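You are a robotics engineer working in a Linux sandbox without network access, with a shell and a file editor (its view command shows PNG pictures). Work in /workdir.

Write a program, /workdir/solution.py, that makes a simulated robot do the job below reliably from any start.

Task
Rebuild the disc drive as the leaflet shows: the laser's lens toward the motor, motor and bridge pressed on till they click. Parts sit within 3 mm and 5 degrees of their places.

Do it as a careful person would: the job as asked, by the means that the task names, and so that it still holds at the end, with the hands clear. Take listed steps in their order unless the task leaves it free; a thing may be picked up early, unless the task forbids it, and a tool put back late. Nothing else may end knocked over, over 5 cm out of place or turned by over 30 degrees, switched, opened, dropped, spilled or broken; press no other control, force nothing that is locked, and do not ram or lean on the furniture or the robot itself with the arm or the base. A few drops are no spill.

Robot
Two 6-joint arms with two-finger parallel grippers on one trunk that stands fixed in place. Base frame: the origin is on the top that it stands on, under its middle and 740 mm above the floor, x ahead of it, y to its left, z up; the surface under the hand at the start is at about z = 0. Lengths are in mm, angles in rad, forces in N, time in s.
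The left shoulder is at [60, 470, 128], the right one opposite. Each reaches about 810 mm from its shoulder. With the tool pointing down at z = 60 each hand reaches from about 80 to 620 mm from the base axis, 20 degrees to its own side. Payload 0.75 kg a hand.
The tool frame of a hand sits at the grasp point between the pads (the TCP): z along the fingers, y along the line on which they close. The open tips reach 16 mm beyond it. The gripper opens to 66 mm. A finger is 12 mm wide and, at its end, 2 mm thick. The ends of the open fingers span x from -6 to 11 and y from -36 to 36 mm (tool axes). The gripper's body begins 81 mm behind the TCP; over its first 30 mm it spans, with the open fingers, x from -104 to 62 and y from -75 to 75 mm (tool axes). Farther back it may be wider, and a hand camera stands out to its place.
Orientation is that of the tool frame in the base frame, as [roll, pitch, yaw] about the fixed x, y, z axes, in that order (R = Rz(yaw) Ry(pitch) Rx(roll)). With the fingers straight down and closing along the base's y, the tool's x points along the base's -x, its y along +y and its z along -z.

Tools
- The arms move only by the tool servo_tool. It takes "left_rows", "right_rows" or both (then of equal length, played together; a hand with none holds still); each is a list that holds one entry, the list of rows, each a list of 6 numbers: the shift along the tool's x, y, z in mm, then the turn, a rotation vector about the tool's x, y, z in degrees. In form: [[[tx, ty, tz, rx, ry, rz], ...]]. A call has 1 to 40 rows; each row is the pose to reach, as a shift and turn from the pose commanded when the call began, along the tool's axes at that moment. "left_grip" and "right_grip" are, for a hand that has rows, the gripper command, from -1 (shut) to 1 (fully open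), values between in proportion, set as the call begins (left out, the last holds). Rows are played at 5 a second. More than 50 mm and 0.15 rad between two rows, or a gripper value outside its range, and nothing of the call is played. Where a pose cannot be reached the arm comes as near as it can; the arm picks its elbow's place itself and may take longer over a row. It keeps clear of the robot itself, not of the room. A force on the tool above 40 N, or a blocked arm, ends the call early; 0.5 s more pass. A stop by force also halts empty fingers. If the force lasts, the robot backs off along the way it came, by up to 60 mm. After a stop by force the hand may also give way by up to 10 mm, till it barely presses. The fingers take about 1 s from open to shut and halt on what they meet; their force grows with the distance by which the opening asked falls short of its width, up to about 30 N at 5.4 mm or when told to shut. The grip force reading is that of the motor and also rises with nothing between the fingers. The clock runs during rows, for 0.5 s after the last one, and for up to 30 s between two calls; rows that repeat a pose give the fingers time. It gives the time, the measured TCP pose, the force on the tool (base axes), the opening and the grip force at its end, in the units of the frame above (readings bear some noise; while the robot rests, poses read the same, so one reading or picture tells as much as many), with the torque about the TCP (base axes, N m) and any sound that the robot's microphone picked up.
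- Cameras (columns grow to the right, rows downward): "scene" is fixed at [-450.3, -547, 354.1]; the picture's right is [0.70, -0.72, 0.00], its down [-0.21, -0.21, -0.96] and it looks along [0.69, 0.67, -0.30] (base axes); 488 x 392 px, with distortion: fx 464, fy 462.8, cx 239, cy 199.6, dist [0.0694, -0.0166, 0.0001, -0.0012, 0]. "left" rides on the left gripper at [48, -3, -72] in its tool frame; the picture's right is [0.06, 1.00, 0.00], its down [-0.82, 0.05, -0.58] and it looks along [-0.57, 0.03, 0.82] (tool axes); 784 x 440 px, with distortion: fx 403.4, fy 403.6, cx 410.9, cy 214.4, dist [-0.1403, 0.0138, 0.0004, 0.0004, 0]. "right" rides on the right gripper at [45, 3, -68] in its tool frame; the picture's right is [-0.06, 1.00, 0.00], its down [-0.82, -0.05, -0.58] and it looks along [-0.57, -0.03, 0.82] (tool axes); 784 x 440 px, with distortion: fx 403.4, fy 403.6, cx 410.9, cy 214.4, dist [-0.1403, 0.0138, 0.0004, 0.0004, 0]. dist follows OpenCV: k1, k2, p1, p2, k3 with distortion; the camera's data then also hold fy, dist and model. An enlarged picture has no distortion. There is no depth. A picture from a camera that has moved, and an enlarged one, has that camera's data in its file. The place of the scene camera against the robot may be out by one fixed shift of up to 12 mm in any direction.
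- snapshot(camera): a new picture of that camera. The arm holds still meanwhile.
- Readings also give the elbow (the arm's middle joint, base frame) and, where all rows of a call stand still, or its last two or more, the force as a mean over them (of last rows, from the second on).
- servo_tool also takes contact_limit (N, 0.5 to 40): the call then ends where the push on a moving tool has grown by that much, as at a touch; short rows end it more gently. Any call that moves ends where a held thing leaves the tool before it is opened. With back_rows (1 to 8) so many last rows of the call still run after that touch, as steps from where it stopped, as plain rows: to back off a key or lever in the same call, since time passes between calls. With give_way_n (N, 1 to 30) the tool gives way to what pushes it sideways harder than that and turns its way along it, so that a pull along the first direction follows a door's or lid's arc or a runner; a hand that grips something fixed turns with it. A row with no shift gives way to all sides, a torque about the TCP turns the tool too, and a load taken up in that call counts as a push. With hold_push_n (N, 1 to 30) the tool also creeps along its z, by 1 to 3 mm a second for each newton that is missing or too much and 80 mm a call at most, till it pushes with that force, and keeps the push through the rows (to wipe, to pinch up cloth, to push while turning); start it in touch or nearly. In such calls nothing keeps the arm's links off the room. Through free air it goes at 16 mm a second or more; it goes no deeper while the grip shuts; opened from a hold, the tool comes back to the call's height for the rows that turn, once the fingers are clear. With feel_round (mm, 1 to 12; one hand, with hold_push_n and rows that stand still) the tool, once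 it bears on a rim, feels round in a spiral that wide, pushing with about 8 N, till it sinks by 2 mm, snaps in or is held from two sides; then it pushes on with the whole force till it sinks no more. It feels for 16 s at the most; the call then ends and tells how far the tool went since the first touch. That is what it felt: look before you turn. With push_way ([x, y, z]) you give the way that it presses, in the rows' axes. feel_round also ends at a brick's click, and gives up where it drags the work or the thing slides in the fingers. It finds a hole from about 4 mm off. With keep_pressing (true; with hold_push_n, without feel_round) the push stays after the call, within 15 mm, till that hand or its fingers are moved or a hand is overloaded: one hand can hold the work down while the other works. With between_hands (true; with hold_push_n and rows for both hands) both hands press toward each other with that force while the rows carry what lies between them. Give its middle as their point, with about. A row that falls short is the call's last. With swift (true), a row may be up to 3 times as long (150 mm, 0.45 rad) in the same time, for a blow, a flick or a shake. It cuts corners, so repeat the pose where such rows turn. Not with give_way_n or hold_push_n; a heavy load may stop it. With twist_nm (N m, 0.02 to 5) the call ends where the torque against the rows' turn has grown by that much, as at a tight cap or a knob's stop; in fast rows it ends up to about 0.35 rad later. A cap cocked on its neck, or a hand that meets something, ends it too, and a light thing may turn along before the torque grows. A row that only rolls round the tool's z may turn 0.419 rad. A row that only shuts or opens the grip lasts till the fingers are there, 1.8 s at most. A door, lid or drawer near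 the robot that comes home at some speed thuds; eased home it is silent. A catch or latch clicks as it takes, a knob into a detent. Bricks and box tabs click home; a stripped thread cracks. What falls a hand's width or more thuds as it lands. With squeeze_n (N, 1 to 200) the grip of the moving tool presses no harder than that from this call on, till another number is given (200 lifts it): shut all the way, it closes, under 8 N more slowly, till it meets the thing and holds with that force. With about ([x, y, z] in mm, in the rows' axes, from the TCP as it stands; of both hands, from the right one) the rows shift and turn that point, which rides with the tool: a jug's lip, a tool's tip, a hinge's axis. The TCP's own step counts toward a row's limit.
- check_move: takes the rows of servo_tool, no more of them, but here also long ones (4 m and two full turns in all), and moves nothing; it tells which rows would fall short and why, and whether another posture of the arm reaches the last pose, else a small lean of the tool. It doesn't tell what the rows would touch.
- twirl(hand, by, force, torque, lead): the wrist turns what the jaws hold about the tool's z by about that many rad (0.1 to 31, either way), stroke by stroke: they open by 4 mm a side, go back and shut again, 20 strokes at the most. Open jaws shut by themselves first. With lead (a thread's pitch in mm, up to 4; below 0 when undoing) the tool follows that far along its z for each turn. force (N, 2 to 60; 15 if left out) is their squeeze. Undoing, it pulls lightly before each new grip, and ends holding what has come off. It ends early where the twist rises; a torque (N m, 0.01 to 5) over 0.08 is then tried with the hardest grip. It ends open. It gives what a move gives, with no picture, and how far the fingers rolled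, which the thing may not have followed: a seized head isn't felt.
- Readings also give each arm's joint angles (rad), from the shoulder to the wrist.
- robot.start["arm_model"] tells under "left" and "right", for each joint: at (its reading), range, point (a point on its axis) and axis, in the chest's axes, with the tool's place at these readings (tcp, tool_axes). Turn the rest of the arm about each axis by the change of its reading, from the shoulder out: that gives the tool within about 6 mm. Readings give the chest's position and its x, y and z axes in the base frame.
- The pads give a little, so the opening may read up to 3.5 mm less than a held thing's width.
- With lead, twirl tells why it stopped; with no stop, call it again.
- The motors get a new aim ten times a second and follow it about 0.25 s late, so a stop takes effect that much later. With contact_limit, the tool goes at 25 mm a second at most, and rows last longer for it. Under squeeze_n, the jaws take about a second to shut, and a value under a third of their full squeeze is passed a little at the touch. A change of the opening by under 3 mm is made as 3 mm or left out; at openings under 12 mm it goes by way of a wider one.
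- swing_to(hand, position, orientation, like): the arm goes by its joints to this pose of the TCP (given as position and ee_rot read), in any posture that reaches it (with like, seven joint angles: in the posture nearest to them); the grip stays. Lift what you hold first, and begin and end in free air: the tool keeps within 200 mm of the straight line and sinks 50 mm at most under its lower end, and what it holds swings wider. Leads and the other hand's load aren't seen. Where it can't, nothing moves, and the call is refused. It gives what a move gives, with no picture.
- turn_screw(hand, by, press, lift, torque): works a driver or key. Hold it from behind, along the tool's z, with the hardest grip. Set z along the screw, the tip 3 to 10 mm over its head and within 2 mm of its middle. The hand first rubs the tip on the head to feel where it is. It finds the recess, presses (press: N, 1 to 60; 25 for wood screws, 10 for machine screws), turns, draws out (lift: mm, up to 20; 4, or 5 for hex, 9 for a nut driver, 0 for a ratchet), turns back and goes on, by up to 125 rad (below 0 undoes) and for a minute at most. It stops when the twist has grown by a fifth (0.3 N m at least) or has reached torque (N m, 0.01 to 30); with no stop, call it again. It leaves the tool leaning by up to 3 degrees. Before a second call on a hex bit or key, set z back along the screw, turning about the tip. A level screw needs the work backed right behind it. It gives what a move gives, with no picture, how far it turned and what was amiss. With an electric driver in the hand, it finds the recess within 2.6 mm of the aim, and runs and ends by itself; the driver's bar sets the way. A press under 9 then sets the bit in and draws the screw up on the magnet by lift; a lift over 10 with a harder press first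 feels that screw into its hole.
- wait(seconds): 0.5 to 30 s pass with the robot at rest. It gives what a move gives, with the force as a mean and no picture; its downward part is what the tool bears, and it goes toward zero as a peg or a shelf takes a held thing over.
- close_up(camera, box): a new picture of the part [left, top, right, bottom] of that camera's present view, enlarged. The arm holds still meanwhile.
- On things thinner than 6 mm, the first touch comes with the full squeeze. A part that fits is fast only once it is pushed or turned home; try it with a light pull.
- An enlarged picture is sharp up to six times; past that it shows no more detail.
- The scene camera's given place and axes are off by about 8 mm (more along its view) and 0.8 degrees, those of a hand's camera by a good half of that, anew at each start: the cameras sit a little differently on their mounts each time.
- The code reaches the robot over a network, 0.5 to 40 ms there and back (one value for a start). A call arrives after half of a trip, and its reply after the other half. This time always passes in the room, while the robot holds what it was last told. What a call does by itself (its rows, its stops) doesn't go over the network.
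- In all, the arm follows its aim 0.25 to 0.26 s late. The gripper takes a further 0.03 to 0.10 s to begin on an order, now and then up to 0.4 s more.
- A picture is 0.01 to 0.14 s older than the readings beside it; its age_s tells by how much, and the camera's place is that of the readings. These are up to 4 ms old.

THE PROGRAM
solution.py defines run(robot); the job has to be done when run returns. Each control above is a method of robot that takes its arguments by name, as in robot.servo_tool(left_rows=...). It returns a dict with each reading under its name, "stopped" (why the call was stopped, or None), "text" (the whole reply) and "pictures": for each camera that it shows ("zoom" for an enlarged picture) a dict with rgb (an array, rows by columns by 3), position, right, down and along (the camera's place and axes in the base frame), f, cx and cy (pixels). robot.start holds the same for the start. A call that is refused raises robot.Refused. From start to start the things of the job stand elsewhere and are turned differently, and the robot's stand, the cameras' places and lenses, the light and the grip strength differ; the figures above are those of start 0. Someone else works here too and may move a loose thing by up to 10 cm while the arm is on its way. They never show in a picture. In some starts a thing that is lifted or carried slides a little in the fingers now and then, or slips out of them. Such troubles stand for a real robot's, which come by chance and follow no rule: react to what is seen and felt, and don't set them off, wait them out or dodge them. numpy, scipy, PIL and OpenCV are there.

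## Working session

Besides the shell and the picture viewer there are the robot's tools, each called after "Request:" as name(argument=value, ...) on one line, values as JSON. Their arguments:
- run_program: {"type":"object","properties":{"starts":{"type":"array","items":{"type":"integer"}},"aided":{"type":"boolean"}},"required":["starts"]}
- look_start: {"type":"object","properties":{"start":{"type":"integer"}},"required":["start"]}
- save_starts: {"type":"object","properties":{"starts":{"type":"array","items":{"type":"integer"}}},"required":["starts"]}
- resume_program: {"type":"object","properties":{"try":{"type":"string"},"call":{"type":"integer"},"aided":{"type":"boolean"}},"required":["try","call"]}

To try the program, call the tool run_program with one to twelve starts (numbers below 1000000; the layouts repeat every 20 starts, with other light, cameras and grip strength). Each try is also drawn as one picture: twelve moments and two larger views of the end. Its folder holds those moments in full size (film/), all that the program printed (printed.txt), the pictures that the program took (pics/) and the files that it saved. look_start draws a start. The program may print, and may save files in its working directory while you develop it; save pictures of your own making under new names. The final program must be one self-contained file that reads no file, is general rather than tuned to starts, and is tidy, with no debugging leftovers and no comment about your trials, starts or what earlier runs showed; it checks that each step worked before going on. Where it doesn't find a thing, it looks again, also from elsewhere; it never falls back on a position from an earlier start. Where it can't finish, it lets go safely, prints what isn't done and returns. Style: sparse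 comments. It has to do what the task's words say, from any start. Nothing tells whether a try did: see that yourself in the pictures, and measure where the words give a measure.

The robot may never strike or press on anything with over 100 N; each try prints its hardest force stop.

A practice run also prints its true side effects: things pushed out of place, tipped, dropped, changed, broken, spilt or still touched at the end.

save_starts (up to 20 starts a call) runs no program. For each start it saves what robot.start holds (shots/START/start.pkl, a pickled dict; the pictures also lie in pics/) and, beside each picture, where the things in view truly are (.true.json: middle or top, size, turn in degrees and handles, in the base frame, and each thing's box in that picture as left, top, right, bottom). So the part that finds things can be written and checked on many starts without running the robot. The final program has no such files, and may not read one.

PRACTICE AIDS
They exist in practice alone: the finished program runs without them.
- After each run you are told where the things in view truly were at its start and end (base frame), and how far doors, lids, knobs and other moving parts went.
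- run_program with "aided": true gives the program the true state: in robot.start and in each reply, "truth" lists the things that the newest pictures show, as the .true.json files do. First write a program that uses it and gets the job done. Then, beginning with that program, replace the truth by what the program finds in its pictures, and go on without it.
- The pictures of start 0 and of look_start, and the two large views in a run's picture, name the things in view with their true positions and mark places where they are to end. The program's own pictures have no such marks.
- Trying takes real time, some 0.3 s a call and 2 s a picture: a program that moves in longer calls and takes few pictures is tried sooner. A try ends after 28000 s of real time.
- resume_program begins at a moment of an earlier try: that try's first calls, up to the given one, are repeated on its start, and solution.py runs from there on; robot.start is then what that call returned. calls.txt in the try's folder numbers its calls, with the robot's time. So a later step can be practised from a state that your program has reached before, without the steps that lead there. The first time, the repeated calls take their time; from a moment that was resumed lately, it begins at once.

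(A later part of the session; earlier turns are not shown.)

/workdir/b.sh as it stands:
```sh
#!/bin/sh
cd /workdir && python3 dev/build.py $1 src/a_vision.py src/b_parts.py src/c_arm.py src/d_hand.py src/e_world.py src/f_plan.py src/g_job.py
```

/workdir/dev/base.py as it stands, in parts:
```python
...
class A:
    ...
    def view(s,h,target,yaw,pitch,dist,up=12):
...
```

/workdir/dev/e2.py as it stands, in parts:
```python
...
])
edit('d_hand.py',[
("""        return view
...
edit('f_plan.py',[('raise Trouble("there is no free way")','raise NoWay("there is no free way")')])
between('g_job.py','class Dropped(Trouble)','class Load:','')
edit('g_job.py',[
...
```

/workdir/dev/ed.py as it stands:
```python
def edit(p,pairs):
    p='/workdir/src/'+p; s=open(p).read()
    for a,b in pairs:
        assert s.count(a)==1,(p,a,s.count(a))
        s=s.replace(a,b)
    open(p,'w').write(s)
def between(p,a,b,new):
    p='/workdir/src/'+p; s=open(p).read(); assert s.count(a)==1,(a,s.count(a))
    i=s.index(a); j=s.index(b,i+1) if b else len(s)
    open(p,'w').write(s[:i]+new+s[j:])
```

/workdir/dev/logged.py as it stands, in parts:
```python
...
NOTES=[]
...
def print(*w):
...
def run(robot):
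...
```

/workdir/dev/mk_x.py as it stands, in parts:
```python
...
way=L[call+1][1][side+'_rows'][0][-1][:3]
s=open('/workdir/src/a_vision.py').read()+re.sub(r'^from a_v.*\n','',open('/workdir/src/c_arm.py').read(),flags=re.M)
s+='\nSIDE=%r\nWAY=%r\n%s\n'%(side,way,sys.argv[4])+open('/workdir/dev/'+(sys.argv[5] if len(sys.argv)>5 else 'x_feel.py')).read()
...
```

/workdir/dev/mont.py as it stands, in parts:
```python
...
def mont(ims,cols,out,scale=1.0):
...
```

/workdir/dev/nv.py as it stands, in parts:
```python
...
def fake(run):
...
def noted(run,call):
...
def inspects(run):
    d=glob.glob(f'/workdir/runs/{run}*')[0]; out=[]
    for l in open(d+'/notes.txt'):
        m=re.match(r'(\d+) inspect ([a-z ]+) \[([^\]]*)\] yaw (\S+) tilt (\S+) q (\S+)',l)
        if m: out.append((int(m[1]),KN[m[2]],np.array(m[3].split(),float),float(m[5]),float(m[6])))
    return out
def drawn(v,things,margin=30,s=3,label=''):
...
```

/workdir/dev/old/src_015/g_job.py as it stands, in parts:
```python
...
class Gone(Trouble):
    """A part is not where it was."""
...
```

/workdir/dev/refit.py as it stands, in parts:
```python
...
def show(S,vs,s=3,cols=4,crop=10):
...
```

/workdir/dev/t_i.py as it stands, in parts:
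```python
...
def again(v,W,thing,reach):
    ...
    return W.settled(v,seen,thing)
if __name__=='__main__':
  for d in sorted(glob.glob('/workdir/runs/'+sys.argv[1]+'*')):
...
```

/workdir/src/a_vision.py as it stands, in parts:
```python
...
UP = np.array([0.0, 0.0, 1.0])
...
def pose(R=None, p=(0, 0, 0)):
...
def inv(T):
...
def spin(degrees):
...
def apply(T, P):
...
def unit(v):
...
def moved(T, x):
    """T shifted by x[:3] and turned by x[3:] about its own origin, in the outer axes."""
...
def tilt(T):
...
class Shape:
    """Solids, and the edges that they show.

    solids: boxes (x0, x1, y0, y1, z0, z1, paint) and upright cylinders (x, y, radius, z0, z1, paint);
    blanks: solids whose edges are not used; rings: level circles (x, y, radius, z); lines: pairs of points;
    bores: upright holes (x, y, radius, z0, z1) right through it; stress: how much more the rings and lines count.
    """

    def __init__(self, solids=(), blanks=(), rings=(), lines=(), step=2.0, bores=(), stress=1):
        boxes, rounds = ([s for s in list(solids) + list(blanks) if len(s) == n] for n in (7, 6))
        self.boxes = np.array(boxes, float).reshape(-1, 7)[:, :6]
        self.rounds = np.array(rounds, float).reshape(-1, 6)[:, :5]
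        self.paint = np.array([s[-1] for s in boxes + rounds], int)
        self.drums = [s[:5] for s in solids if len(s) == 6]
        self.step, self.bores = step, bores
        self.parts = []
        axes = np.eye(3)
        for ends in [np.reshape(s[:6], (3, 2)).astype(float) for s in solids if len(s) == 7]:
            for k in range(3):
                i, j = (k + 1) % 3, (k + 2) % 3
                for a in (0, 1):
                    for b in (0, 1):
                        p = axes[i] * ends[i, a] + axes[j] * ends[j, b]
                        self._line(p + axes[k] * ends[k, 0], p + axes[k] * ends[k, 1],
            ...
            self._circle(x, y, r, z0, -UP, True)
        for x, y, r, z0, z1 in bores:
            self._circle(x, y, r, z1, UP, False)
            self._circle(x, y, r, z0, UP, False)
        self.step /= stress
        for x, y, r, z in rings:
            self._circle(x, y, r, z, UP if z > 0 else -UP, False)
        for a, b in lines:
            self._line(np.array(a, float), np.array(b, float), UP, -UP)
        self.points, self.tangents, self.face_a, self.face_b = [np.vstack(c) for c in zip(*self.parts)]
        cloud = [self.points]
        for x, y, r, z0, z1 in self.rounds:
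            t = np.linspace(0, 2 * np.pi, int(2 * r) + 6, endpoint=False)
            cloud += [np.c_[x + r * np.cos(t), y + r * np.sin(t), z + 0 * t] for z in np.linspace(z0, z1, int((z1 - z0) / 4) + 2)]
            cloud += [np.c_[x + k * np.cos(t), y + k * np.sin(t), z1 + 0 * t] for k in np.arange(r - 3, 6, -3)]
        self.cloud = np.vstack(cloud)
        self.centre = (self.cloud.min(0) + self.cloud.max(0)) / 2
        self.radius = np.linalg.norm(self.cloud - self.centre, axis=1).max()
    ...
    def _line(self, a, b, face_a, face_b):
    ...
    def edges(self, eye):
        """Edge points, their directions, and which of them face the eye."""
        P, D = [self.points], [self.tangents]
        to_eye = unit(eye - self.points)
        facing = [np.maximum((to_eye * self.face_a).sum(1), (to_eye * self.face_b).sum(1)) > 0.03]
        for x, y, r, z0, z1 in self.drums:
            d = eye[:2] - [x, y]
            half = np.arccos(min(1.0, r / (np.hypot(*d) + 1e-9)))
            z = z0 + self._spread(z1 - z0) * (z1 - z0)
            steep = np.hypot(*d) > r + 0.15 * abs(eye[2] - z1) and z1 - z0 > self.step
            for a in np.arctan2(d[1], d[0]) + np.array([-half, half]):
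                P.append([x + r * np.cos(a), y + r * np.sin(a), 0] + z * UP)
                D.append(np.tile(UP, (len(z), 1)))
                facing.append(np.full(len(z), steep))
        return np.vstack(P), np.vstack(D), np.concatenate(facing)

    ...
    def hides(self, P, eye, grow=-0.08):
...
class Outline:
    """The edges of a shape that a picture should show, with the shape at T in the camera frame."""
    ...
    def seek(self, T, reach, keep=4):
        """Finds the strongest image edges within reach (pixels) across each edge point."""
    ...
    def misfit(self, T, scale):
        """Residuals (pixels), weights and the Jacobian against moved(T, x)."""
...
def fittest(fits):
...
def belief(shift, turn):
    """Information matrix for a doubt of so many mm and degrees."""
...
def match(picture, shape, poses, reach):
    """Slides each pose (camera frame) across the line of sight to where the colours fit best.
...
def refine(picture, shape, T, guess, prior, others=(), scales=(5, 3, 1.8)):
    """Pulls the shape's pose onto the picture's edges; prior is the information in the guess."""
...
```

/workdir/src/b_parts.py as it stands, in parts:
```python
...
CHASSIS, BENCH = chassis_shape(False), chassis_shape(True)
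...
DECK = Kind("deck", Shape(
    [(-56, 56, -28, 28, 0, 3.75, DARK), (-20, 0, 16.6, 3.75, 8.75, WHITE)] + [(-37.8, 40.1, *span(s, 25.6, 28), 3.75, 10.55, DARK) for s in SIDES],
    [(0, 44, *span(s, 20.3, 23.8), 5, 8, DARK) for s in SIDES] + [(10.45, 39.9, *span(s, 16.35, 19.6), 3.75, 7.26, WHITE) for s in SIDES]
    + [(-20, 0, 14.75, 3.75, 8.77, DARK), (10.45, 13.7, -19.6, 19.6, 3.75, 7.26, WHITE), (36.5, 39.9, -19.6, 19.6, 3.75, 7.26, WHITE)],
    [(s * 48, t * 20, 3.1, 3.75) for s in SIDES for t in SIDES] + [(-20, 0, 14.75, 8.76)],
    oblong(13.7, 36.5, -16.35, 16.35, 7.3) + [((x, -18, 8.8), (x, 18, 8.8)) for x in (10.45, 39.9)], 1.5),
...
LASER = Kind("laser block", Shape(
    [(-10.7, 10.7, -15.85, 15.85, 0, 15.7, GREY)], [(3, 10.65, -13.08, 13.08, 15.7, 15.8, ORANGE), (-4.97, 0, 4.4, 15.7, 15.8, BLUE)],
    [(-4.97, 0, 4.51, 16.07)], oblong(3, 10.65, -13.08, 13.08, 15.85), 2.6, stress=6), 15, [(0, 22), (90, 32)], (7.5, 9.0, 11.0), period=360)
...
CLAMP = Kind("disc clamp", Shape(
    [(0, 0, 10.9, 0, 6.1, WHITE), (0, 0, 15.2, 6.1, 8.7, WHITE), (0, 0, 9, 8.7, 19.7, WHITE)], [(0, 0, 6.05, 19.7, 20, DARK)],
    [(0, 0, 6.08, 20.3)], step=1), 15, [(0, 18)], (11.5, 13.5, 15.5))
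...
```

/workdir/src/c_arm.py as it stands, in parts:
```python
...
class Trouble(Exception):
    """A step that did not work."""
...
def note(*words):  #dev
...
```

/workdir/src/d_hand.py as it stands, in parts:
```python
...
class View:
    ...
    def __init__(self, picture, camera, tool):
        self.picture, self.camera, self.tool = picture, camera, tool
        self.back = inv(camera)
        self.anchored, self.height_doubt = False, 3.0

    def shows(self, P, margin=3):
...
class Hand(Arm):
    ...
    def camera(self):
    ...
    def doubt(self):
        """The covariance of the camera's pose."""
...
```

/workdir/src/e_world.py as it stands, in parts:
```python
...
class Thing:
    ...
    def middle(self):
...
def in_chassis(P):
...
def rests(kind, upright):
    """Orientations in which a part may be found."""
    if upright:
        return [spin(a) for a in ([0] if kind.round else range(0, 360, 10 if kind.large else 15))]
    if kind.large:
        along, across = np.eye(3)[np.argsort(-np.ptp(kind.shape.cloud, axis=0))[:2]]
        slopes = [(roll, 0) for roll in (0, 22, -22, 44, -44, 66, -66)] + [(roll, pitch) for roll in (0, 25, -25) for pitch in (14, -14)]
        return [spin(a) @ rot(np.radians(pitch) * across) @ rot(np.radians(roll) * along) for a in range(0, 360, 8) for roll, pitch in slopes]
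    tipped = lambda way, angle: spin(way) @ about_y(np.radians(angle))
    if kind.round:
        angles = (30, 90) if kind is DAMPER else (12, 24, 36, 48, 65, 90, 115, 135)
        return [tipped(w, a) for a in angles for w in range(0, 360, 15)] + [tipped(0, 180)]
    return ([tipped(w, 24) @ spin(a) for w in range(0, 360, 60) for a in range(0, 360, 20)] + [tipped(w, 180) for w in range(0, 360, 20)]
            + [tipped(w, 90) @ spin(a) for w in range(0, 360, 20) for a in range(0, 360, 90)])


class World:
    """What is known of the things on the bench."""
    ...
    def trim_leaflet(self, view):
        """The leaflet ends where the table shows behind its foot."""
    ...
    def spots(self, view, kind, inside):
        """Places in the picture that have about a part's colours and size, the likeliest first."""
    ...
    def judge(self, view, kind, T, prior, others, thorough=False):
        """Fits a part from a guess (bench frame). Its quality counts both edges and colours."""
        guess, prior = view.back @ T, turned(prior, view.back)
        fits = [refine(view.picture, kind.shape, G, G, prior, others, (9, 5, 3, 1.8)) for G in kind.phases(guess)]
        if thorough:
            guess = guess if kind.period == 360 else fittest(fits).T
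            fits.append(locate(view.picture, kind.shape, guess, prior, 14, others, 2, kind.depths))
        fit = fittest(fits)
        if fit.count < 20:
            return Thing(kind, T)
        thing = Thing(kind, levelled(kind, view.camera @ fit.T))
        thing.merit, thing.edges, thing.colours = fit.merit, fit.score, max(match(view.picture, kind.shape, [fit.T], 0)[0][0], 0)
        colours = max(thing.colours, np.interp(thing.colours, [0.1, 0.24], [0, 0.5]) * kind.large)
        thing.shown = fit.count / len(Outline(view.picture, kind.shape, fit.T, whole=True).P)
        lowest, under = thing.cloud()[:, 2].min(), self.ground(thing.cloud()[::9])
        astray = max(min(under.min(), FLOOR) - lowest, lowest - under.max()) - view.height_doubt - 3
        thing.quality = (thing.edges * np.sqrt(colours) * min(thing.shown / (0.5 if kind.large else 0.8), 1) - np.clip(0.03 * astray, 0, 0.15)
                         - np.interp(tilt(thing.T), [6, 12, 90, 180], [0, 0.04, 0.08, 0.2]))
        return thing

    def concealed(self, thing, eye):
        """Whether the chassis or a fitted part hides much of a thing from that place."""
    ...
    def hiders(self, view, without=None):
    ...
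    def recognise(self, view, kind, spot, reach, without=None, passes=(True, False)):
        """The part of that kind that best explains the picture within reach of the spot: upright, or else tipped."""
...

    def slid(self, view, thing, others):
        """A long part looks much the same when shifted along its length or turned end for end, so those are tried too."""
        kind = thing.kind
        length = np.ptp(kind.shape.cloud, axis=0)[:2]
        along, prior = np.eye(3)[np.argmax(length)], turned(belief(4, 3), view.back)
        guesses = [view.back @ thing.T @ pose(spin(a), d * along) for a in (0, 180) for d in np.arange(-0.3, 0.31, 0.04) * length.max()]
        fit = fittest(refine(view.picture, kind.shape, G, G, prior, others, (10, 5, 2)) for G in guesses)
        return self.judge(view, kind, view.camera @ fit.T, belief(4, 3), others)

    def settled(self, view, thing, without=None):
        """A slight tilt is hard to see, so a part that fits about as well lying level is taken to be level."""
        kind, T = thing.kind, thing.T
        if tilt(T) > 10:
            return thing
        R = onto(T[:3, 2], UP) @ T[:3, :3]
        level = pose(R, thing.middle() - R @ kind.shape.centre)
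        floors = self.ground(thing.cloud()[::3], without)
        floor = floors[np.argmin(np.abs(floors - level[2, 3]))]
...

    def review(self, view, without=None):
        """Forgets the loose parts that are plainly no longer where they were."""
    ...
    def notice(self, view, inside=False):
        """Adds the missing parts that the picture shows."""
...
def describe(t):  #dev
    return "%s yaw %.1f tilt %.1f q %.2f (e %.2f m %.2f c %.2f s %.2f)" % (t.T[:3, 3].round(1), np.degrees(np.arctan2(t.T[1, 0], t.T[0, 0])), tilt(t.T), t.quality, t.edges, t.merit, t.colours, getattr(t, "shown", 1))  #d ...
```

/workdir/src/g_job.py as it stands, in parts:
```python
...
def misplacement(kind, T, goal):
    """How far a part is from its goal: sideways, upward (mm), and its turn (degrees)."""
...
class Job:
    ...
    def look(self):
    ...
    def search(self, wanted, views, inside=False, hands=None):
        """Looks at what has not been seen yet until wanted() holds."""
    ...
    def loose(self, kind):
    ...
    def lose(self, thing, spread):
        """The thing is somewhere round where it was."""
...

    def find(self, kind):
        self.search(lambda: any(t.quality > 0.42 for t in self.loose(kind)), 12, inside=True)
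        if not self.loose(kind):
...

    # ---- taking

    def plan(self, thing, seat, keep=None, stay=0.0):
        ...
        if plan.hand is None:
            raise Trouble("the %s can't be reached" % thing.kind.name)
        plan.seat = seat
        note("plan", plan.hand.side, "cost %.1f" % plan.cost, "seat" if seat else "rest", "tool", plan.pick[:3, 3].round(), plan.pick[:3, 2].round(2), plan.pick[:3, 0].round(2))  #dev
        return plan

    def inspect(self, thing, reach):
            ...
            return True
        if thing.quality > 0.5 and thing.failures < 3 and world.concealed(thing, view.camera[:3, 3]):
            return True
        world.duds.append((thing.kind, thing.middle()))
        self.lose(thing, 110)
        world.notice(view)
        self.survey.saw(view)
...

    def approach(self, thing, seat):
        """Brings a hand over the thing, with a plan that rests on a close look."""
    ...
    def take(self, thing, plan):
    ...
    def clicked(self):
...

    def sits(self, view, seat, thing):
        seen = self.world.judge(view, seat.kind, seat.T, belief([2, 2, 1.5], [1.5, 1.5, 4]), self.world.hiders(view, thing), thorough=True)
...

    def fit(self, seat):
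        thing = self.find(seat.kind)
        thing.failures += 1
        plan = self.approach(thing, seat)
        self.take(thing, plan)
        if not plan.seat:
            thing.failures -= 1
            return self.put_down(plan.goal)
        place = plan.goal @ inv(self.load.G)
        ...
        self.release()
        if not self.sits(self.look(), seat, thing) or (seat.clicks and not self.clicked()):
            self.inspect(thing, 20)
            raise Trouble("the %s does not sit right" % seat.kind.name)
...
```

View /workdir/view/a.png

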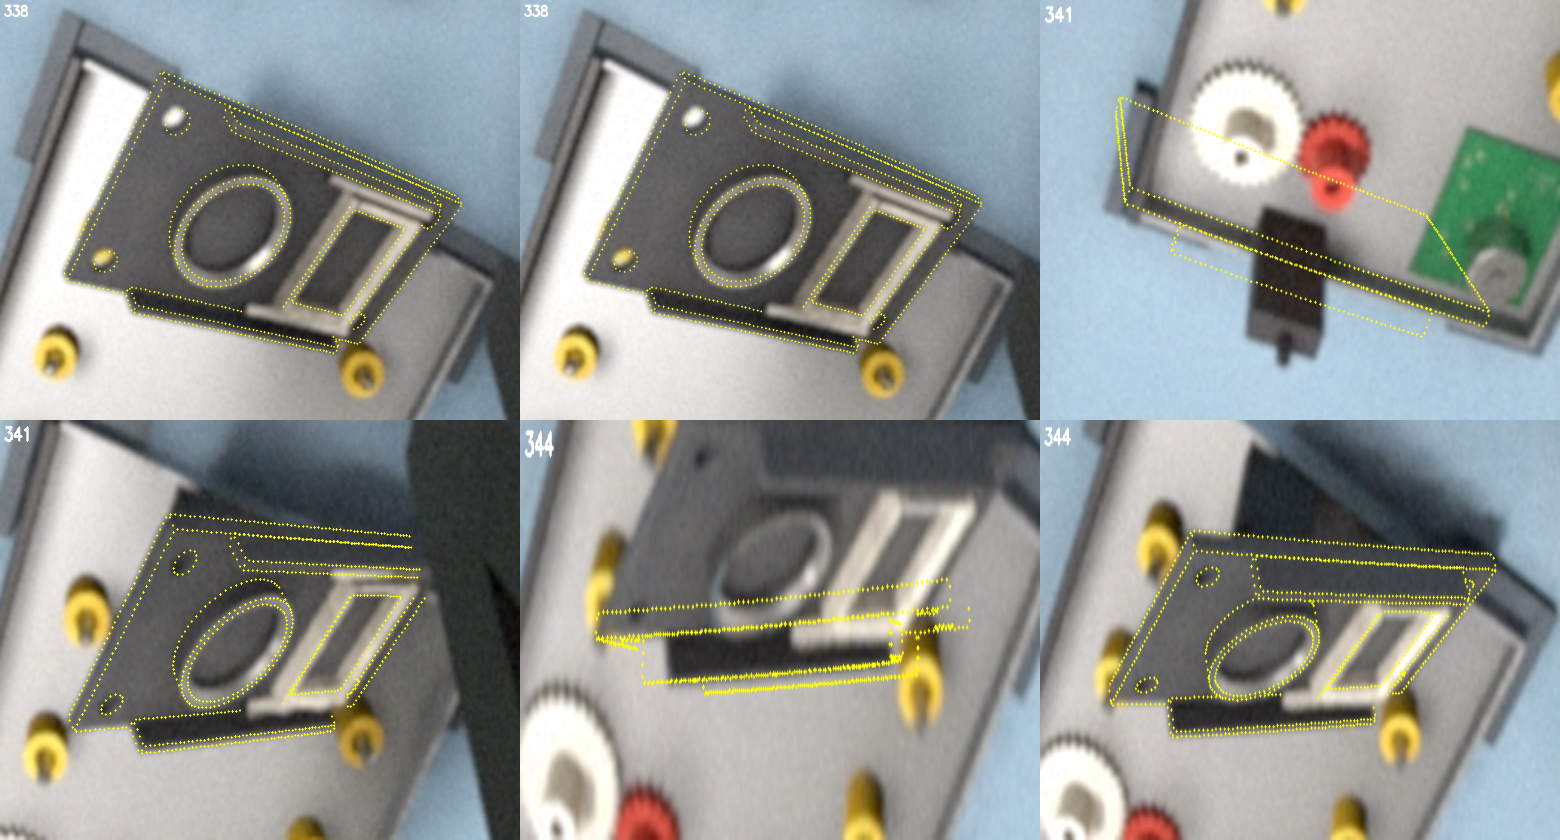

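```bash
cd /workdir/dev; python3 - <<'E'
from ed import *
edit('a_vision.py',[
("""        facing = [np.maximum((to_eye * self.face_a).sum(1), (to_eye * self.face_b).sum(1)) > 0.03]
""","""        flat = np.abs((self.face_a * self.face_b).sum(1)) > 0.5
        facing = [np.maximum((to_eye * self.face_a).sum(1), (to_eye * self.face_b).sum(1)) > np.where(flat, 0.2, 0.03)]
"""),
])
edit('e_world.py',[
("""[(roll, pitch) for roll in (0, 25, -25) for pitch in (14, -14)]""","""[(roll, pitch) for roll in (0, 25, -25) for pitch in (14, -14, 32, -32)]"""),
("""        thing.shown = fit.count / len(Outline(view.picture, kind.shape, fit.T, whole=True).P)
""","""        counts = fit.count, len(Outline(view.picture, kind.shape, fit.T, whole=True).P)
        thing.shown = min(counts) / max(counts)
"""),
("""                         - np.interp(tilt(thing.T), [6, 12, 90, 180], [0, 0.04, 0.08, 0.2]))
        return thing
""","""                         - np.interp(tilt(thing.T), [6, 12, 90, 180], [0, 0.04, 0.08, 0.2]) + self.solidity(view, thing))
        return thing

    def solidity(self, view, thing):
        \"\"\"A part that is really there hides the known edges behind it; this is above 0 if they are gone, below if they show.\"\"\"
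        if not view.backdrop:
            for shape, T in [(CHASSIS, np.eye(4))] + [(t.kind.shape, t.T) for t in self.things if t.seat]:
                outline = Outline(view.picture, shape, view.back @ T, [hider for hider in self.hiders(view) if hider[0] is not shape])
                if len(outline.P):
                    outline.seek(view.back @ T, 4)
                    view.backdrop.append(np.c_[apply(T, outline.P), outline.misfit(view.back @ T, 3)[1]])
            view.backdrop.append(np.zeros((0, 4)))
        edges, back = np.vstack(view.backdrop), inv(thing.T)
        found = edges[thing.kind.shape.hides(apply(back, edges[:, :3]), apply(back, view.camera[:3, 3]), -1.0), 3]
        thing.through = (len(found), found.mean() if len(found) else 0)  #dev
        return np.interp(found.sum() / max(len(found), 1), [0.2, 0.4, 0.7], [0.08, 0, -0.25]) * len(found) / (len(found) + 40)
"""),
("""t.colours, getattr(t, "shown", 1))  #dev""","""t.colours, getattr(t, "shown", 1)) + " thru %d %.2f" % getattr(t, "through", (0, 0))  #dev"""),
])
edit('d_hand.py',[
("""        self.anchored, self.height_doubt = False, 3.0
""","""        self.anchored, self.height_doubt, self.backdrop = False, 3.0, []
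"""),
])
E
cat > t_thru.py <<'E'
"""the see-through share for true parts in the chassis and for ghosts"""
from nv import *
from t_i import again
from multiprocessing import Pool
def one(run):
    out=[]
    for c,k,p,t,q in inspects(run):
        if not in_chassis(p): continue
        v,W=noted(run,c); me=min([x for x in W.things if x.kind is k and not x.seat],key=lambda x:np.linalg.norm(x.T[:3,3]-p),default=None)
        if me is None: continue
        s=again(v,W,me,35 if k.large else 20)
        out.append('%s %d %s was %s t%.0f q%.2f now %s %s'%(run[-4:],c,k.name,p,t,q,describe(s),'<<<' if abs(tilt(s.T)-t)>6 or np.linalg.norm(s.T[:3,3]-p)>2.5 else ''))
    return out
if __name__=='__main__':
    runs=[os.path.basename(d) for pat in sys.argv[1:] for d in sorted(glob.glob('/workdir/runs/'+pat+'*'))]
    for o in Pool(2).imap(one,runs):
        for l in o: print(re.sub(' +',' ',l).replace('[ ','['))
E
time timeout 560 python3 t_thru.py 022 019 018
```

```text
1003 180 damper was [46.7 -15.5 11.3] t0 q0.68 now [46.7 -15.5 11.3] yaw 0.0 tilt 0.2 q 0.68 (e 0.82 m 0.83 c 0.68 s 1.00) thru 0 0.00 
1009 221 damper was [-62.8 -58.5 10.9] t0 q0.44 now [-62.8 -58.5 10.9] yaw -3.8 tilt 0.3 q 0.44 (e 0.51 m 0.51 c 0.73 s 1.00) thru 0 0.00 
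1012 279 small gear was [16.3 -42.6 23. ] t102 q0.50 now [16.4 -42.6 23. ] yaw 58.3 tilt 101.5 q 0.50 (e 0.71 m 0.73 c 0.70 s 1.00) thru 9 0.42 
1012 283 small gear was [17.2 -43.3 24.5] t102 q0.54 now [17.2 -43.3 24.5] yaw 82.2 tilt 101.8 q 0.54 (e 0.70 m 0.70 c 0.81 s 1.00) thru 7 0.34 
1012 454 motor was [67. -95.9 22.2] t89 q0.54 now [67. -95.9 22.2] yaw 89.9 tilt 89.2 q 0.60 (e 0.73 m 0.73 c 0.73 s 1.00) thru 109 0.13 
1034 251 small gear was [2.9 -55.5 21.3] t109 q0.53 now [2.9 -55.5 21.3] yaw -72.0 tilt 109.0 q 0.53 (e 0.71 m 0.67 c 0.79 s 1.00) thru 1 0.00 
1034 254 small gear was [3.2 -55. 21.3] t108 q0.54 now [3.2 -55.1 21.3] yaw -100.7 tilt 108.1 q 0.54 (e 0.72 m 0.68 c 0.80 s 1.00) thru 2 0.00 
1034 264 small gear was [3.5 -55.5 21.8] t110 q0.58 now [3.6 -55.2 23.1] yaw -64.3 tilt 109.6 q 0.58 (e 0.75 m 0.72 c 0.85 s 1.00) thru 0 0.00 
1034 267 small gear was [3.6 -55.1 23.7] t110 q0.61 now [3.3 -55.5 22.3] yaw -32.7 tilt 109.8 q 0.51 (e 0.99 m 0.98 c 0.81 s 0.55) thru 0 0.00 
1034 270 small gear was [3.6 -55.1 23.5] t110 q0.60 now [3.5 -55. 24.7] yaw -78.7 tilt 108.0 q 0.77 (e 0.97 m 0.97 c 0.82 s 1.00) thru 0 0.00 
1034 273 small gear was [3.6 -55.2 23.4] t110 q0.58 now [-7. -40.2 26.3] yaw 95.4 tilt 95.2 q 0.47 (e 0.78 m 0.78 c 0.52 s 1.00) thru 0 0.00 <<<
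1034 276 small gear was [3.6 -55.3 23. ] t110 q0.60 now [-6.6 -40.8 22.7] yaw 62.6 tilt 92.2 q 0.45 (e 0.77 m 0.76 c 0.48 s 1.00) thru 0 0.00 <<<
1034 426 motor was [-20.8 21.3 31.8] t1 q0.22 now [-20.8 21.3 31.8] yaw -4.1 tilt 1.1 q 0.26 (e 0.50 m 0.49 c 0.19 s 0.82) thru 41 0.01 
1034 483 motor was [-83.8 -54.1 28.4] t95 q0.22 now [-83.6 -54.6 30.3] yaw 0.2 tilt 95.3 q 0.12 (e 0.61 m 0.53 c 0.25 s 0.98) thru 26 0.72 
1034 487 motor was [-51.5 -41.2 14.8] t1 q0.12 now [-61.6 -41.7 8.1] yaw -3.2 tilt 0.3 q 0.02 (e 0.30 m 0.29 c 0.23 s 0.54) thru 16 0.74 <<<
1034 597 motor was [-85.1 -32.2 39.9] t94 q0.19 now [-85.5 -36. 38.1] yaw 0.2 tilt 95.1 q 0.11 (e 0.65 m 0.50 c 0.17 s 0.99) thru 14 0.91 <<<
1034 600 motor was [-55.4 -20.1 28.8] t65 q0.12 now [-52.8 -19.2 26.8] yaw -0.0 tilt 76.8 q 0.13 (e 0.46 m 0.40 c 0.19 s 0.99) thru 2 0.13 <<<
1034 702 motor was [-84.5 -60. 19.5] t95 q0.24 now [-84.5 -60. 19.5] yaw 0.3 tilt 94.7 q 0.14 (e 0.63 m 0.53 c 0.26 s 0.94) thru 27 0.69 
1034 705 motor was [-71. -81.9 10.1] t22 q0.11 now [-64.3 -74.6 5.5] yaw 0.2 tilt 72.8 q 0.04 (e 0.70 m 0.60 c 0.16 s 0.91) thru 7 0.58 <<<
1034 823 motor was [-20.3 -82.1 18. ] t0 q0.23 now [-20.3 -82.1 18. ] yaw -3.7 tilt 0.5 q 0.23 (e 0.39 m 0.39 c 0.39 s 0.77) thru 0 0.00 
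t153 210 large gear was [79.5 -62.8 19.9] t34 q0.50 now [79.5 -62.8 19.9] yaw 12.0 tilt 34.4 q 0.56 (e 0.78 m 0.78 c 0.50 s 1.00) thru 121 0.06 
t153 213 large gear was [79.4 -63. 19.8] t34 q0.49 now [79.4 -63. 19.8] yaw 12.0 tilt 34.4 q 0.54 (e 0.77 m 0.78 c 0.49 s 1.00) thru 106 0.05 
t153 283 large gear was [-51.1 -76.4 10.5] t0 q0.09 now [-51.8 -70.1 37.4] yaw -80.8 tilt 91.8 q 0.13 (e 0.49 m 0.49 c 0.26 s 1.00) thru 6 0.96 <<<
t153 343 large gear was [-34.9 -55.4 23.7] t38 q0.31 now [-34.9 -55.4 23.7] yaw -94.4 tilt 38.2 q 0.37 (e 0.77 m 0.78 c 0.22 s 0.97) thru 118 0.08 
t156 462 motor was [13.1 -29.2 12. ] t6 q0.42 now [13.1 -29.2 12. ] yaw -0.7 tilt 6.0 q 0.44 (e 0.68 m 0.70 c 0.39 s 0.97) thru 12 0.00 
t156 465 motor was [12.5 -29. 12.1] t3 q0.39 now [12.5 -29. 12.1] yaw -4.4 tilt 2.8 q 0.41 (e 0.58 m 0.51 c 0.45 s 1.00) thru 13 0.00 
t142 180 damper was [-19.8 32.4 15. ] t90 q0.66 now [-19.8 32.4 15. ] yaw -5.4 tilt 89.6 q 0.66 (e 0.83 m 0.85 c 0.79 s 0.91) thru 0 0.00 
t147 202 damper was [-25.2 -14.8 17.2] t90 q0.72 now [-25.2 -14.8 17.2] yaw -61.8 tilt 89.5 q 0.72 (e 0.91 m 0.91 c 0.78 s 0.98) thru 0 0.00 
t148 159 damper was [66.1 -38.3 20.3] t90 q0.63 now [66.1 -38.3 20.3] yaw 53.5 tilt 90.0 q 0.63 (e 0.86 m 0.87 c 0.68 s 1.00) thru 4 0.33 
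t148 167 damper was [65.2 -39.7 20.8] t90 q0.53 now [65.2 -39.7 20.8] yaw 53.5 tilt 90.0 q 0.54 (e 0.87 m 0.87 c 0.53 s 0.77) thru 19 0.35 
t148 247 small gear was [-18.7 -52. 24.2] t97 q0.55 now [-18.7 -52. 24.2] yaw 12.1 tilt 96.8 q 0.57 (e 0.83 m 0.82 c 0.59 s 0.99) thru 14 0.01 
t148 258 small gear was [-18.9 -59.5 20.5] t0 q-0.11 now [-18.9 -59.5 20.5] yaw 2.2 tilt 0.3 q -0.18 (e 0.39 m 0.41 c 0.05 s 0.41) thru 17 0.76 
t148 274 small gear was [-18.5 -52.3 23.8] t98 q0.48 now [-18.5 -52.3 23.8] yaw 10.5 tilt 97.7 q 0.51 (e 0.75 m 0.71 c 0.58 s 0.89) thru 17 0.03 
t148 285 small gear was [-18.8 -60.7 22.7] t0 q0.00 now [-18.8 -60.7 22.7] yaw 0.0 tilt 0.0 q 0.00 (e 0.00 m 0.00 c 0.00 s 0.00) thru 0 0.00 
t148 390 small gear was [-18.8 -51.4 24.5] t100 q0.50 now [-18.8 -51.4 24.5] yaw 41.0 tilt 100.2 q 0.52 (e 0.78 m 0.78 c 0.58 s 0.95) thru 13 0.12 
t148 393 small gear was [-18.8 -52.9 23.6] t97 q0.48 now [-18.8 -52.9 23.6] yaw 10.3 tilt 96.8 q 0.50 (e 0.75 m 0.69 c 0.58 s 0.85) thru 15 0.08 
t148 401 small gear was [-18.9 -61.3 22.6] t0 q0.00 now [-18.9 -61.3 22.6] yaw 0.0 tilt 0.0 q 0.00 (e 0.00 m 0.00 c 0.00 s 0.00) thru 0 0.00 
t148 502 small gear was [-19.1 -52.4 24.1] t97 q0.50 now [-19.1 -52.4 24.1] yaw 31.3 tilt 96.9 q 0.52 (e 0.78 m 0.78 c 0.57 s 1.00) thru 14 0.21 
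t148 511 small gear was [-18.9 -60.9 23. ] t0 q0.00 now [-18.9 -60.9 23. ] yaw 0.0 tilt 0.0 q 0.00 (e 0.00 m 0.00 c 0.00 s 0.00) thru 0 0.00 
t148 565 small gear was [-23.7 -52.9 26.6] t80 q0.24 now [-18.4 -54.7 21.1] yaw 15.3 tilt 95.5 q 0.58 (e 0.86 m 0.84 c 0.68 s 0.74) thru 4 0.22 <<<
t148 614 small gear was [-19. -53.9 23.5] t97 q0.60 now [-19. -53.9 23.5] yaw 31.9 tilt 96.9 q 0.61 (e 0.80 m 0.78 c 0.74 s 1.00) thru 7 0.17 
t148 621 small gear was [-17.4 -64. 22.7] t0 q0.00 now [-17.4 -64. 22.7] yaw 1.9 tilt 0.1 q 0.00 (e 0.41 m 0.41 c 0.00 s 0.11) thru 0 0.00 
t149 304 large gear was [77.5 46.9 20.5] t34 q0.33 now [77.5 46.9 20.5] yaw 10.2 tilt 34.2 q 0.38 (e 0.57 m 0.58 c 0.45 s 1.00) thru 63 0.02 
t149 404 large gear was [77.2 46.3 19.5] t27 q0.14 now [77.2 46.3 19.5] yaw -9.6 tilt 27.3 q 0.19 (e 0.30 m 0.32 c 0.39 s 1.00) thru 58 0.04 
t149 555 large gear was [77.4 46.9 20.3] t34 q0.36 now [77.4 46.9 20.3] yaw 24.1 tilt 34.1 q 0.41 (e 0.61 m 0.62 c 0.46 s 1.00) thru 55 0.04 
t149 788 disc clamp was [55.6 67.1 11.7] t0 q0.36 now [55.6 67.1 11.7] yaw 0.2 tilt 0.4 q 0.36 (e 0.73 m 0.74 c 0.24 s 1.00) thru 0 0.00 
t150 360 laser block was [81.1 -49.3 15.4] t28 q0.71 now [81.1 -49.3 15.4] yaw -32.8 tilt 28.1 q 0.77 (e 0.92 m 0.90 c 0.67 s 1.00) thru 97 0.11 
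t156 520 deck was [22.5 66.7 13.9] t0 q0.04 now [-19.5 117.4 44.4] yaw -0.2 tilt 0.2 q -0.15 (e 0.09 m 0.09 c 0.00 s 1.00) thru 0 0.00 <<<
t158 459 bridge was [51.4 93.1 26. ] t16 q0.49 now [51.4 93.1 26. ] yaw 4.6 tilt 15.7 q 0.57 (e 0.75 m 0.76 c 0.51 s 0.76) thru 491 0.12 
t118 1979 laser block was [24.1 21. 28.1] t1 q0.61 now [24.1 21. 28.1] yaw -0.5 tilt 1.3 q 0.65 (e 0.87 m 0.82 c 0.49 s 0.96) thru 35 0.01 
t118 1985 laser block was [24.2 21.7 26.8] t0 q0.59 now [24.2 21.7 26.8] yaw -0.9 tilt 0.2 q 0.62 (e 0.88 m 0.86 c 0.46 s 0.97) thru 16 0.00 
t118 2067 disc clamp was [-21.3 23.6 55.9] t1 q0.67 now [-20.5 21.8 49.7] yaw 9.1 tilt 0.1 q 0.83 (e 0.91 m 0.92 c 0.71 s 0.86) thru 118 0.19 <<<
t118 2079 disc clamp was [-20.5 21. 55.6] t1 q0.69 now [-20. 22.6 49.1] yaw -10.5 tilt 0.3 q 0.82 (e 0.88 m 0.89 c 0.74 s 0.87) thru 119 0.20 <<<
t130 324 laser block was [24.7 21.6 26.6] t0 q0.59 now [24.7 21.6 26.6] yaw -0.4 tilt 0.4 q 0.63 (e 0.85 m 0.85 c 0.48 s 0.95) thru 34 0.02 
t130 330 laser block was [25.2 23.1 29.4] t1 q0.55 now [25.2 23.1 29.4] yaw -0.7 tilt 0.9 q 0.57 (e 0.82 m 0.78 c 0.44 s 0.97) thru 16 0.08 
real	2m16.019s
user	4m23.403s
sys	0m1.045s
```

```bash
cd /workdir/dev; python3 - <<'E'
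from ed import *
edit('a_vision.py',[
("""        flat = np.abs((self.face_a * self.face_b).sum(1)) > 0.5
        facing = [np.maximum((to_eye * self.face_a).sum(1), (to_eye * self.face_b).sum(1)) > np.where(flat, 0.2, 0.03)]
""","""        facing = [np.maximum((to_eye * self.face_a).sum(1), (to_eye * self.face_b).sum(1)) > self.grazing]
"""),
("""        self.step, self.bores = step, bores
""","""        self.step, self.bores, self.grazing = step, bores, 0.03 * stress
"""),
])
between('e_world.py','    def slid(self, view, thing, others):','    def settled(','''    def slid(self, view, thing, others):
        """A long, flat part looks much the same when shifted along its length, turned end for end, or tipped and nearer."""
        kind, T = thing.kind, thing.T
        length = np.ptp(kind.shape.cloud, axis=0)[:2]
        along, ray = np.eye(3)[np.argmax(length)], unit(thing.middle() - view.camera[:3, 3])
        guesses = [(T @ pose(spin(a), d * along), belief(4, 3)) for a in (0, 180) for d in np.arange(-0.3, 0.31, 0.04) * length.max()]
        if tilt(T) > 8:
            guesses += [(moved(T, np.r_[d * ray, T[:3, :2] @ np.radians([a, b])]), belief(15, 10))
                        for d in (-24, -12, 0, 12) for a in (-11, 0, 11) for b in (-11, 0, 11)]
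        fit = fittest(refine(view.picture, kind.shape, view.back @ G, view.back @ G, prior, others, (10, 5, 2)) for G, prior in guesses)
        return self.judge(view, kind, view.camera @ fit.T, belief(4, 3), others)

''')
E
cat > t_1026.py <<'E'
from nv import *
import e_world
for c in (338,341,344,347,351,354,360):
    v,W=noted('022_start1026',c)
    W.things=[t for t in W.things if t.kind is not DECK and t.kind is not CLAMP]+[Thing(CLAMP,pose(p=(0,170,8)),0.7)]
    W.hints[DECK]=np.array([6,22,22.]); t0=time.time()
    W.notice(v,True)
    print(c,[describe(t) for t in W.things if t.kind is DECK],'%.0fs'%(time.time()-t0))
E
python3 t_1026.py
```

```text
338 ['[-2.  72.5 46.5] yaw 3.3 tilt 35.3 q 0.38 (e 0.54 m 0.55 c 0.44 s 1.00) thru 454 0.25'] 43s
341 [] 18s
344 [] 36s
347 [] 14s
351 [] 15s
354 [] 18s
360 [] 15s
```

```bash
cd /workdir/dev; python3 - <<'E'
from ed import *
between('g_job.py','    def find(self, kind):','    # ---- taking','''    def discard(self, thing):
        """The thing is not as it was taken to be, so it is looked for anew."""
        self.world.duds.append((thing.kind, thing.middle()))
        self.lose(thing, 110)

    def find(self, seat):
        kind = seat.kind
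        for thing in self.loose(kind):
            if thing.failures >= 3:
                self.discard(thing)
        self.search(lambda: any(t.quality > 0.42 for t in self.loose(kind)), 12, inside=True)
        if not self.loose(kind):
            print("no %s was found; it may have fallen into its seat" % kind.name)
            self.world.duds = []
            self.world.things.append(Thing(kind, seat.T))
        return min(self.loose(kind), key=lambda t: (t.quality < 0.5, t.failures, tilt(t.T) > 15, np.linalg.norm(t.middle())))

''')
edit('g_job.py',[
("""            raise Trouble("the %s can't be reached" % thing.kind.name)
""","""            self.discard(thing)
            raise Gone("the %s can't be reached" % thing.kind.name)
"""),
("""        if thing.quality > 0.5 and thing.failures < 3 and world.concealed(thing, view.camera[:3, 3]):
            return True
        world.duds.append((thing.kind, thing.middle()))
        self.lose(thing, 110)
""","""        if thing.quality > 0.5 and world.concealed(thing, view.camera[:3, 3]):
            return True
        self.discard(thing)
"""),
("""        thing = self.find(seat.kind)
        thing.failures += 1
        plan = self.approach(thing, seat)
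        self.take(thing, plan)
        if not plan.seat:
            thing.failures -= 1
            return""","""        thing = self.find(seat)
        thing.failures += 1
        plan = self.approach(thing, seat)
        self.take(thing, plan)
        thing.failures = 0
        if not plan.seat:
            return"""),
("""        if not self.sits(self.look(), seat, thing) or (seat.clicks and not self.clicked()):
""","""        if not self.sits(seat, thing) or (seat.clicks and not self.clicked()):
"""),
])
between('g_job.py','    def sits(self, view, seat, thing):','    def fit(self, seat):','''    def sits(self, seat, thing):
        """Whether a new picture shows the part in its seat. A part that has clicked gets the benefit of the doubt."""
        view, kind, benefit = self.look(), seat.kind, 0.12 * seat.clicks
        hiders = self.world.hiders(view, thing)
        seen = self.world.judge(view, kind, seat.T, belief([2, 2, 1.5], [1.5, 1.5, 4]), hiders, thorough=True)
        home = self.world.judge(view, kind, seat.T, belief(0.5, 0.4), hiders)
        note("free", kind.name, describe(seen), "home", describe(home))  #dev
        if home.edges + benefit > seen.edges - 0.03:
            seen = home
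        aside, up, turn = misplacement(kind, seen.T, seat.T)
        note("verify", seat.kind.name, describe(seen), "off", (seen.T[:3, 3] - seat.T[:3, 3]).round(1))  #dev
        NOTES.append(("seat", len(LOG) - 1, seat.kind.name, view.back @ seen.T, view.camera, seen.quality, self.hand.mount, self.hand.opening))  #dev
        return seen.edges + benefit > 0.5 and seen.colours > 0.05 and aside < 2.5 and up < 2.5 and turn < (4 if kind.large else 8)

''')
E
cat > t_first.py <<'E'
"""replays the first survey of runs through notice; compares with what was known and with the truth"""
from nv import *
from multiprocessing import Pool
def one(run):
    d=glob.glob(f'/workdir/runs/{run}*')[0]; L=open(d+'/notes.txt').read().split('\n')
    last=[int(l.split()[0]) for l in L if ' known ' in l][0]
    F=fake(run); W=World(); out=[]
    for c in sorted(F.V):
        if c>last: break
        v,_=noted(run,c)
        if c==min(F.V) or not v.anchored and c<5: W.trim_leaflet(v); continue
        W.review(v); W.notice(v)
    old=[(m[1],np.array(m[2].split(),float),float(m[3])) for l in L for m in [re.match(r'\d+ known ([a-z ]+) \[([^\]]*)\].* q (\S+)',l)] if m]
    for n,p,q in old:
        if not any(t.kind.name==n and np.linalg.norm(t.T[:3,3]-p)<12 for t in W.things): out.append('%s lost %s %s %.2f'%(run,n,p,q))
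    for t in W.things:
        if not any(t.kind.name==n and np.linalg.norm(t.T[:3,3]-p)<12 for n,p,q in old): out.append('%s new %s %s'%(run,t.kind.name,describe(t)))
        elif t.quality<0.45: out.append('%s weak %s %s'%(run,t.kind.name,describe(t)))
    return out+[run+' done %d'%len(W.things)]
if __name__=='__main__':
    runs=[os.path.basename(d) for pat in sys.argv[1:] for d in sorted(glob.glob('/workdir/runs/'+pat+'*'))]
    for o in Pool(2).imap(one,runs):
        for l in o: print(l,flush=True)
E
time timeout 570 python3 t_first.py 022
```

```text
022_start1003 lost laser block [-173.3 -367.4    9.8] 0.47
022_start1003 new laser block [-16.3  84.1  30. ] yaw -113.0 tilt 90.9 q 0.45 (e 0.92 m 0.84 c 0.38 s 0.76) thru 0 0.00
022_start1003 done 11
022_start1007 done 11
022_start1008 done 11
022_start1009 done 11
022_start1012 lost damper [  23.7 -353.5    7.1] 0.61
022_start1012 new damper [  29.2 -341.7    9.7] yaw 66.8 tilt 30.1 q 0.54 (e 0.73 m 0.71 c 0.66 s 0.99) thru 0 0.00
022_start1012 done 11
022_start1020 weak damper [  34.6 -277.4    7. ] yaw 0.7 tilt 0.5 q 0.44 (e 0.93 m 0.93 c 0.51 s 0.54) thru 0 0.00
022_start1020 done 11
022_start1026 lost bridge [ 80.1 212.   21.6] 0.56
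022_start1026 new bridge [ 88.2 229.8   8.4] yaw 0.4 tilt 0.9 q 0.63 (e 0.66 m 0.66 c 0.92 s 1.00) thru 0 0.00
022_start1026 done 11
022_start1034 done 11
022_start1036 lost bridge [ 93.7 221.7   5.7] 0.43
022_start1036 weak deck [-50.8 230.3  15.9] yaw 0.2 tilt 0.3 q 0.45 (e 0.63 m 0.64 c 0.44 s 0.62) thru 0 0.00
022_start1036 new bridge [ 79.2 212.2  23.6] yaw -0.7 tilt 3.2 q 0.56 (e 0.61 m 0.60 c 0.87 s 1.00) thru 0 0.00
022_start1036 done 11
022_start11 weak disc clamp [-20.4 175.1   7. ] yaw 101.3 tilt 0.8 q 0.45 (e 0.65 m 0.66 c 0.48 s 0.99) thru 0 0.00
022_start11 done 11
022_start153 done 11
022_start156 done 11
real	9m15.094s
user	17m9.899s
sys	0m1.585s
```

```bash
cd /workdir/dev; cat > t_g.py <<'E'
from nv import *
import e_world,c_arm
run='022_start1003'; F=fake(run); ims=[]
for c in sorted(F.V)[1:]:
    if c>27: break
    v,W=noted(run,c); W.things=[t for t in W.things if t.kind is not LASER]
    for spot in W.spots(v,LASER,False)[:3]:
        s=W.recognise(v,LASER,spot,8,passes=[False])
        if s.quality>0.3: print(c,spot,describe(s)); ims.append(cv2.resize(drawn(v,[s],label=str(c),s=4),(420,420)))
from mont import mont
mont(ims,3,'/workdir/view/a.png')
E
time python3 t_g.py
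```

```text
10 [-102.41  169.54   18.03] [-86.6 164.1  24.2] yaw 47.8 tilt 81.1 q 0.33 (e 0.52 m 0.44 c 0.61 s 1.00) thru 0 0.00
10 [ -35.93 -116.08   18.03] [-26.7 -80.3  28.2] yaw 19.9 tilt 82.9 q 0.47 (e 0.91 m 0.82 c 0.44 s 0.73) thru 0 0.00
17 [-47.72 253.86  18.04] [-51.8 216.8  30.6] yaw -0.5 tilt 97.7 q 0.45 (e 0.88 m 0.80 c 0.37 s 0.84) thru 0 0.00
20 [   6.01 -146.34   18.03] [  -0.4 -136.    26.1] yaw -152.0 tilt 86.4 q 0.36 (e 0.70 m 0.62 c 0.40 s 0.89) thru 0 0.00
24 [-107.4   172.74   18.03] [-101.6  164.2   29.5] yaw -143.2 tilt 168.5 q 0.32 (e 0.65 m 0.60 c 0.60 s 0.93) thru 0 0.00
24 [-35.98 116.1   18.03] [-16.3  84.1  30. ] yaw -113.0 tilt 90.9 q 0.45 (e 0.92 m 0.84 c 0.38 s 0.76) thru 0 0.00
27 [  23.16 -265.63   18.04] [  12.9 -275.8   26.9] yaw 165.2 tilt 89.3 q 0.34 (e 0.58 m 0.49 c 0.53 s 1.00) thru 0 0.00
real	0m14.455s
user	0m14.432s
sys	0m0.220s
```

View /workdir/view/a.png

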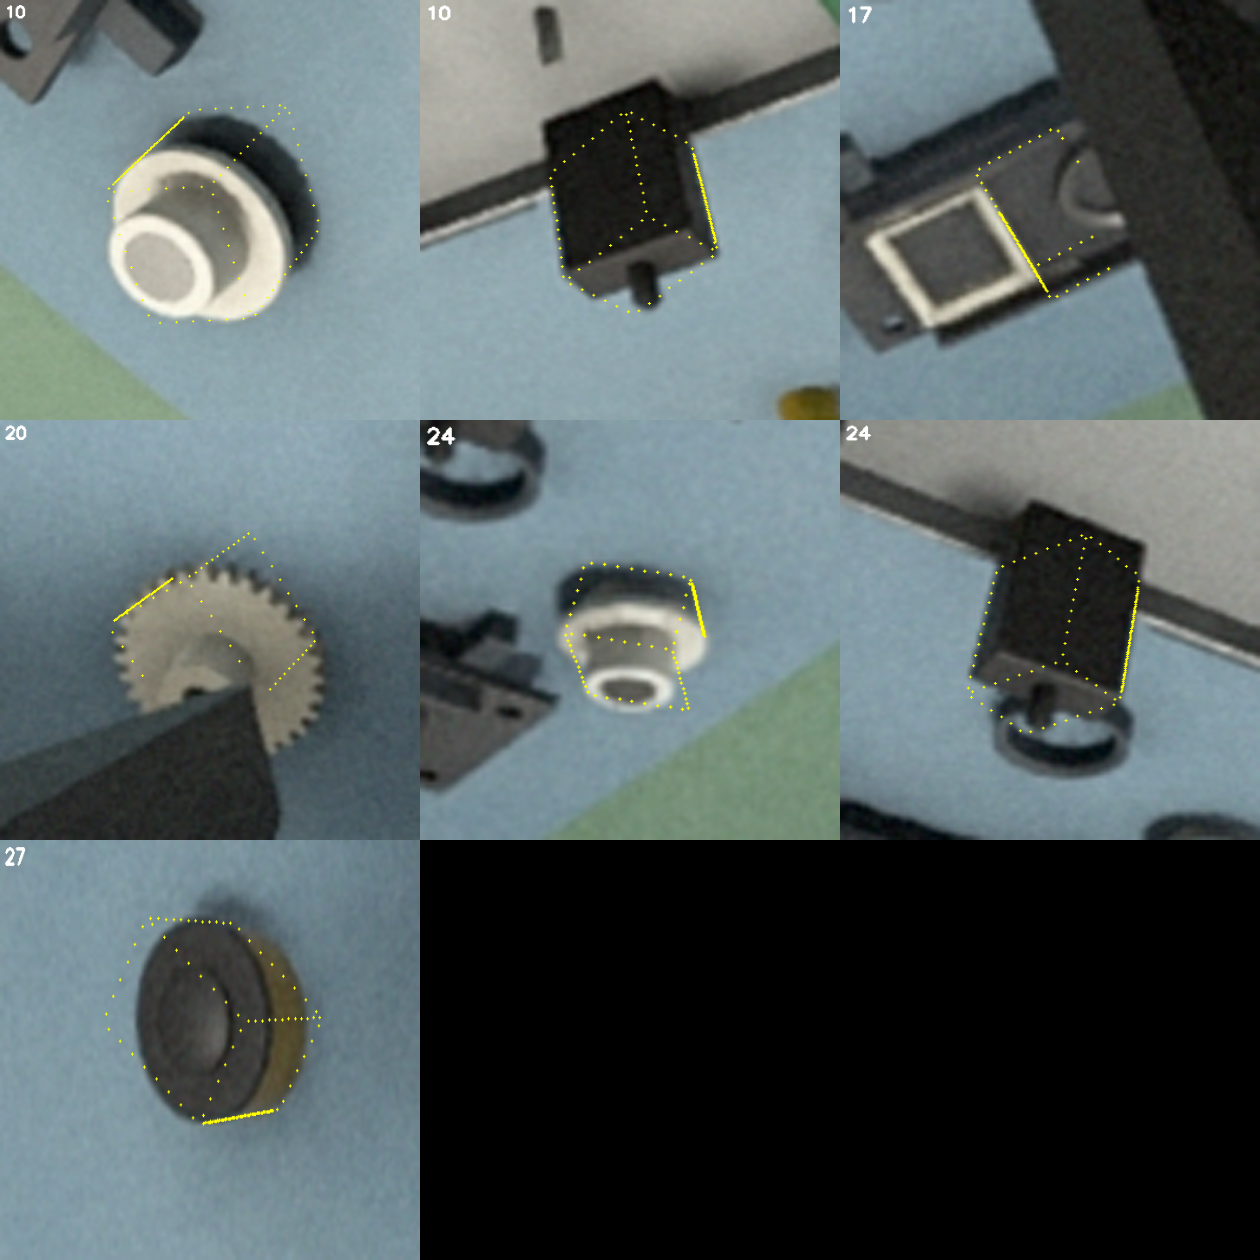

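```bash
cd /workdir/dev; python3 - <<'E'
from ed import *
edit('a_vision.py',[
("""            self._line(np.array(a, float), np.array(b, float), UP, -UP)
""","""            self._line(np.array(a, float), np.array(b, float), UP, UP if stress > 1 else -UP)
"""),
("""    bores: upright holes (x, y, radius, z0, z1) right through it; stress: how much more the rings and lines count.
""","""    bores: upright holes (x, y, radius, z0, z1) right through it;
    stress: how much more the rings and lines count, where they are marks on its top.
"""),
])
E
python3 t_g.py; time timeout 500 python3 t_i.py "0[12][2589]" laser | awk '{print}' | sed 's/  */ /g; s/\[ /[/g' | cut -c1-200 | awk '/<<</ || !/q 0\.[6-9]/ || / [1-9][0-9]\.[0-9] 0\.[0-9]+ now/'
```

```text
17 [-47.72 253.86  18.04] [-51.7 218.   32.5] yaw -10.1 tilt 111.4 q 0.32 (e 0.80 m 0.75 c 0.36 s 0.70) thru 0 0.00Traceback (most recent call last):
  File "/workdir/dev/t_i.py", line 10, in <module>
    for c,k,p,t,q in inspects(run):
                     ~~~~~~~~^^^^^
  File "/workdir/dev/nv.py", line 23, in inspects
    for l in open(d+'/notes.txt'):
             ~~~~^^^^^^^^^^^^^^^^
FileNotFoundError: [Errno 2] No such file or directory: '/workdir/runs/012_start4/notes.txt'

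real	0m0.806s
user	0m0.887s
sys	0m0.113s
```

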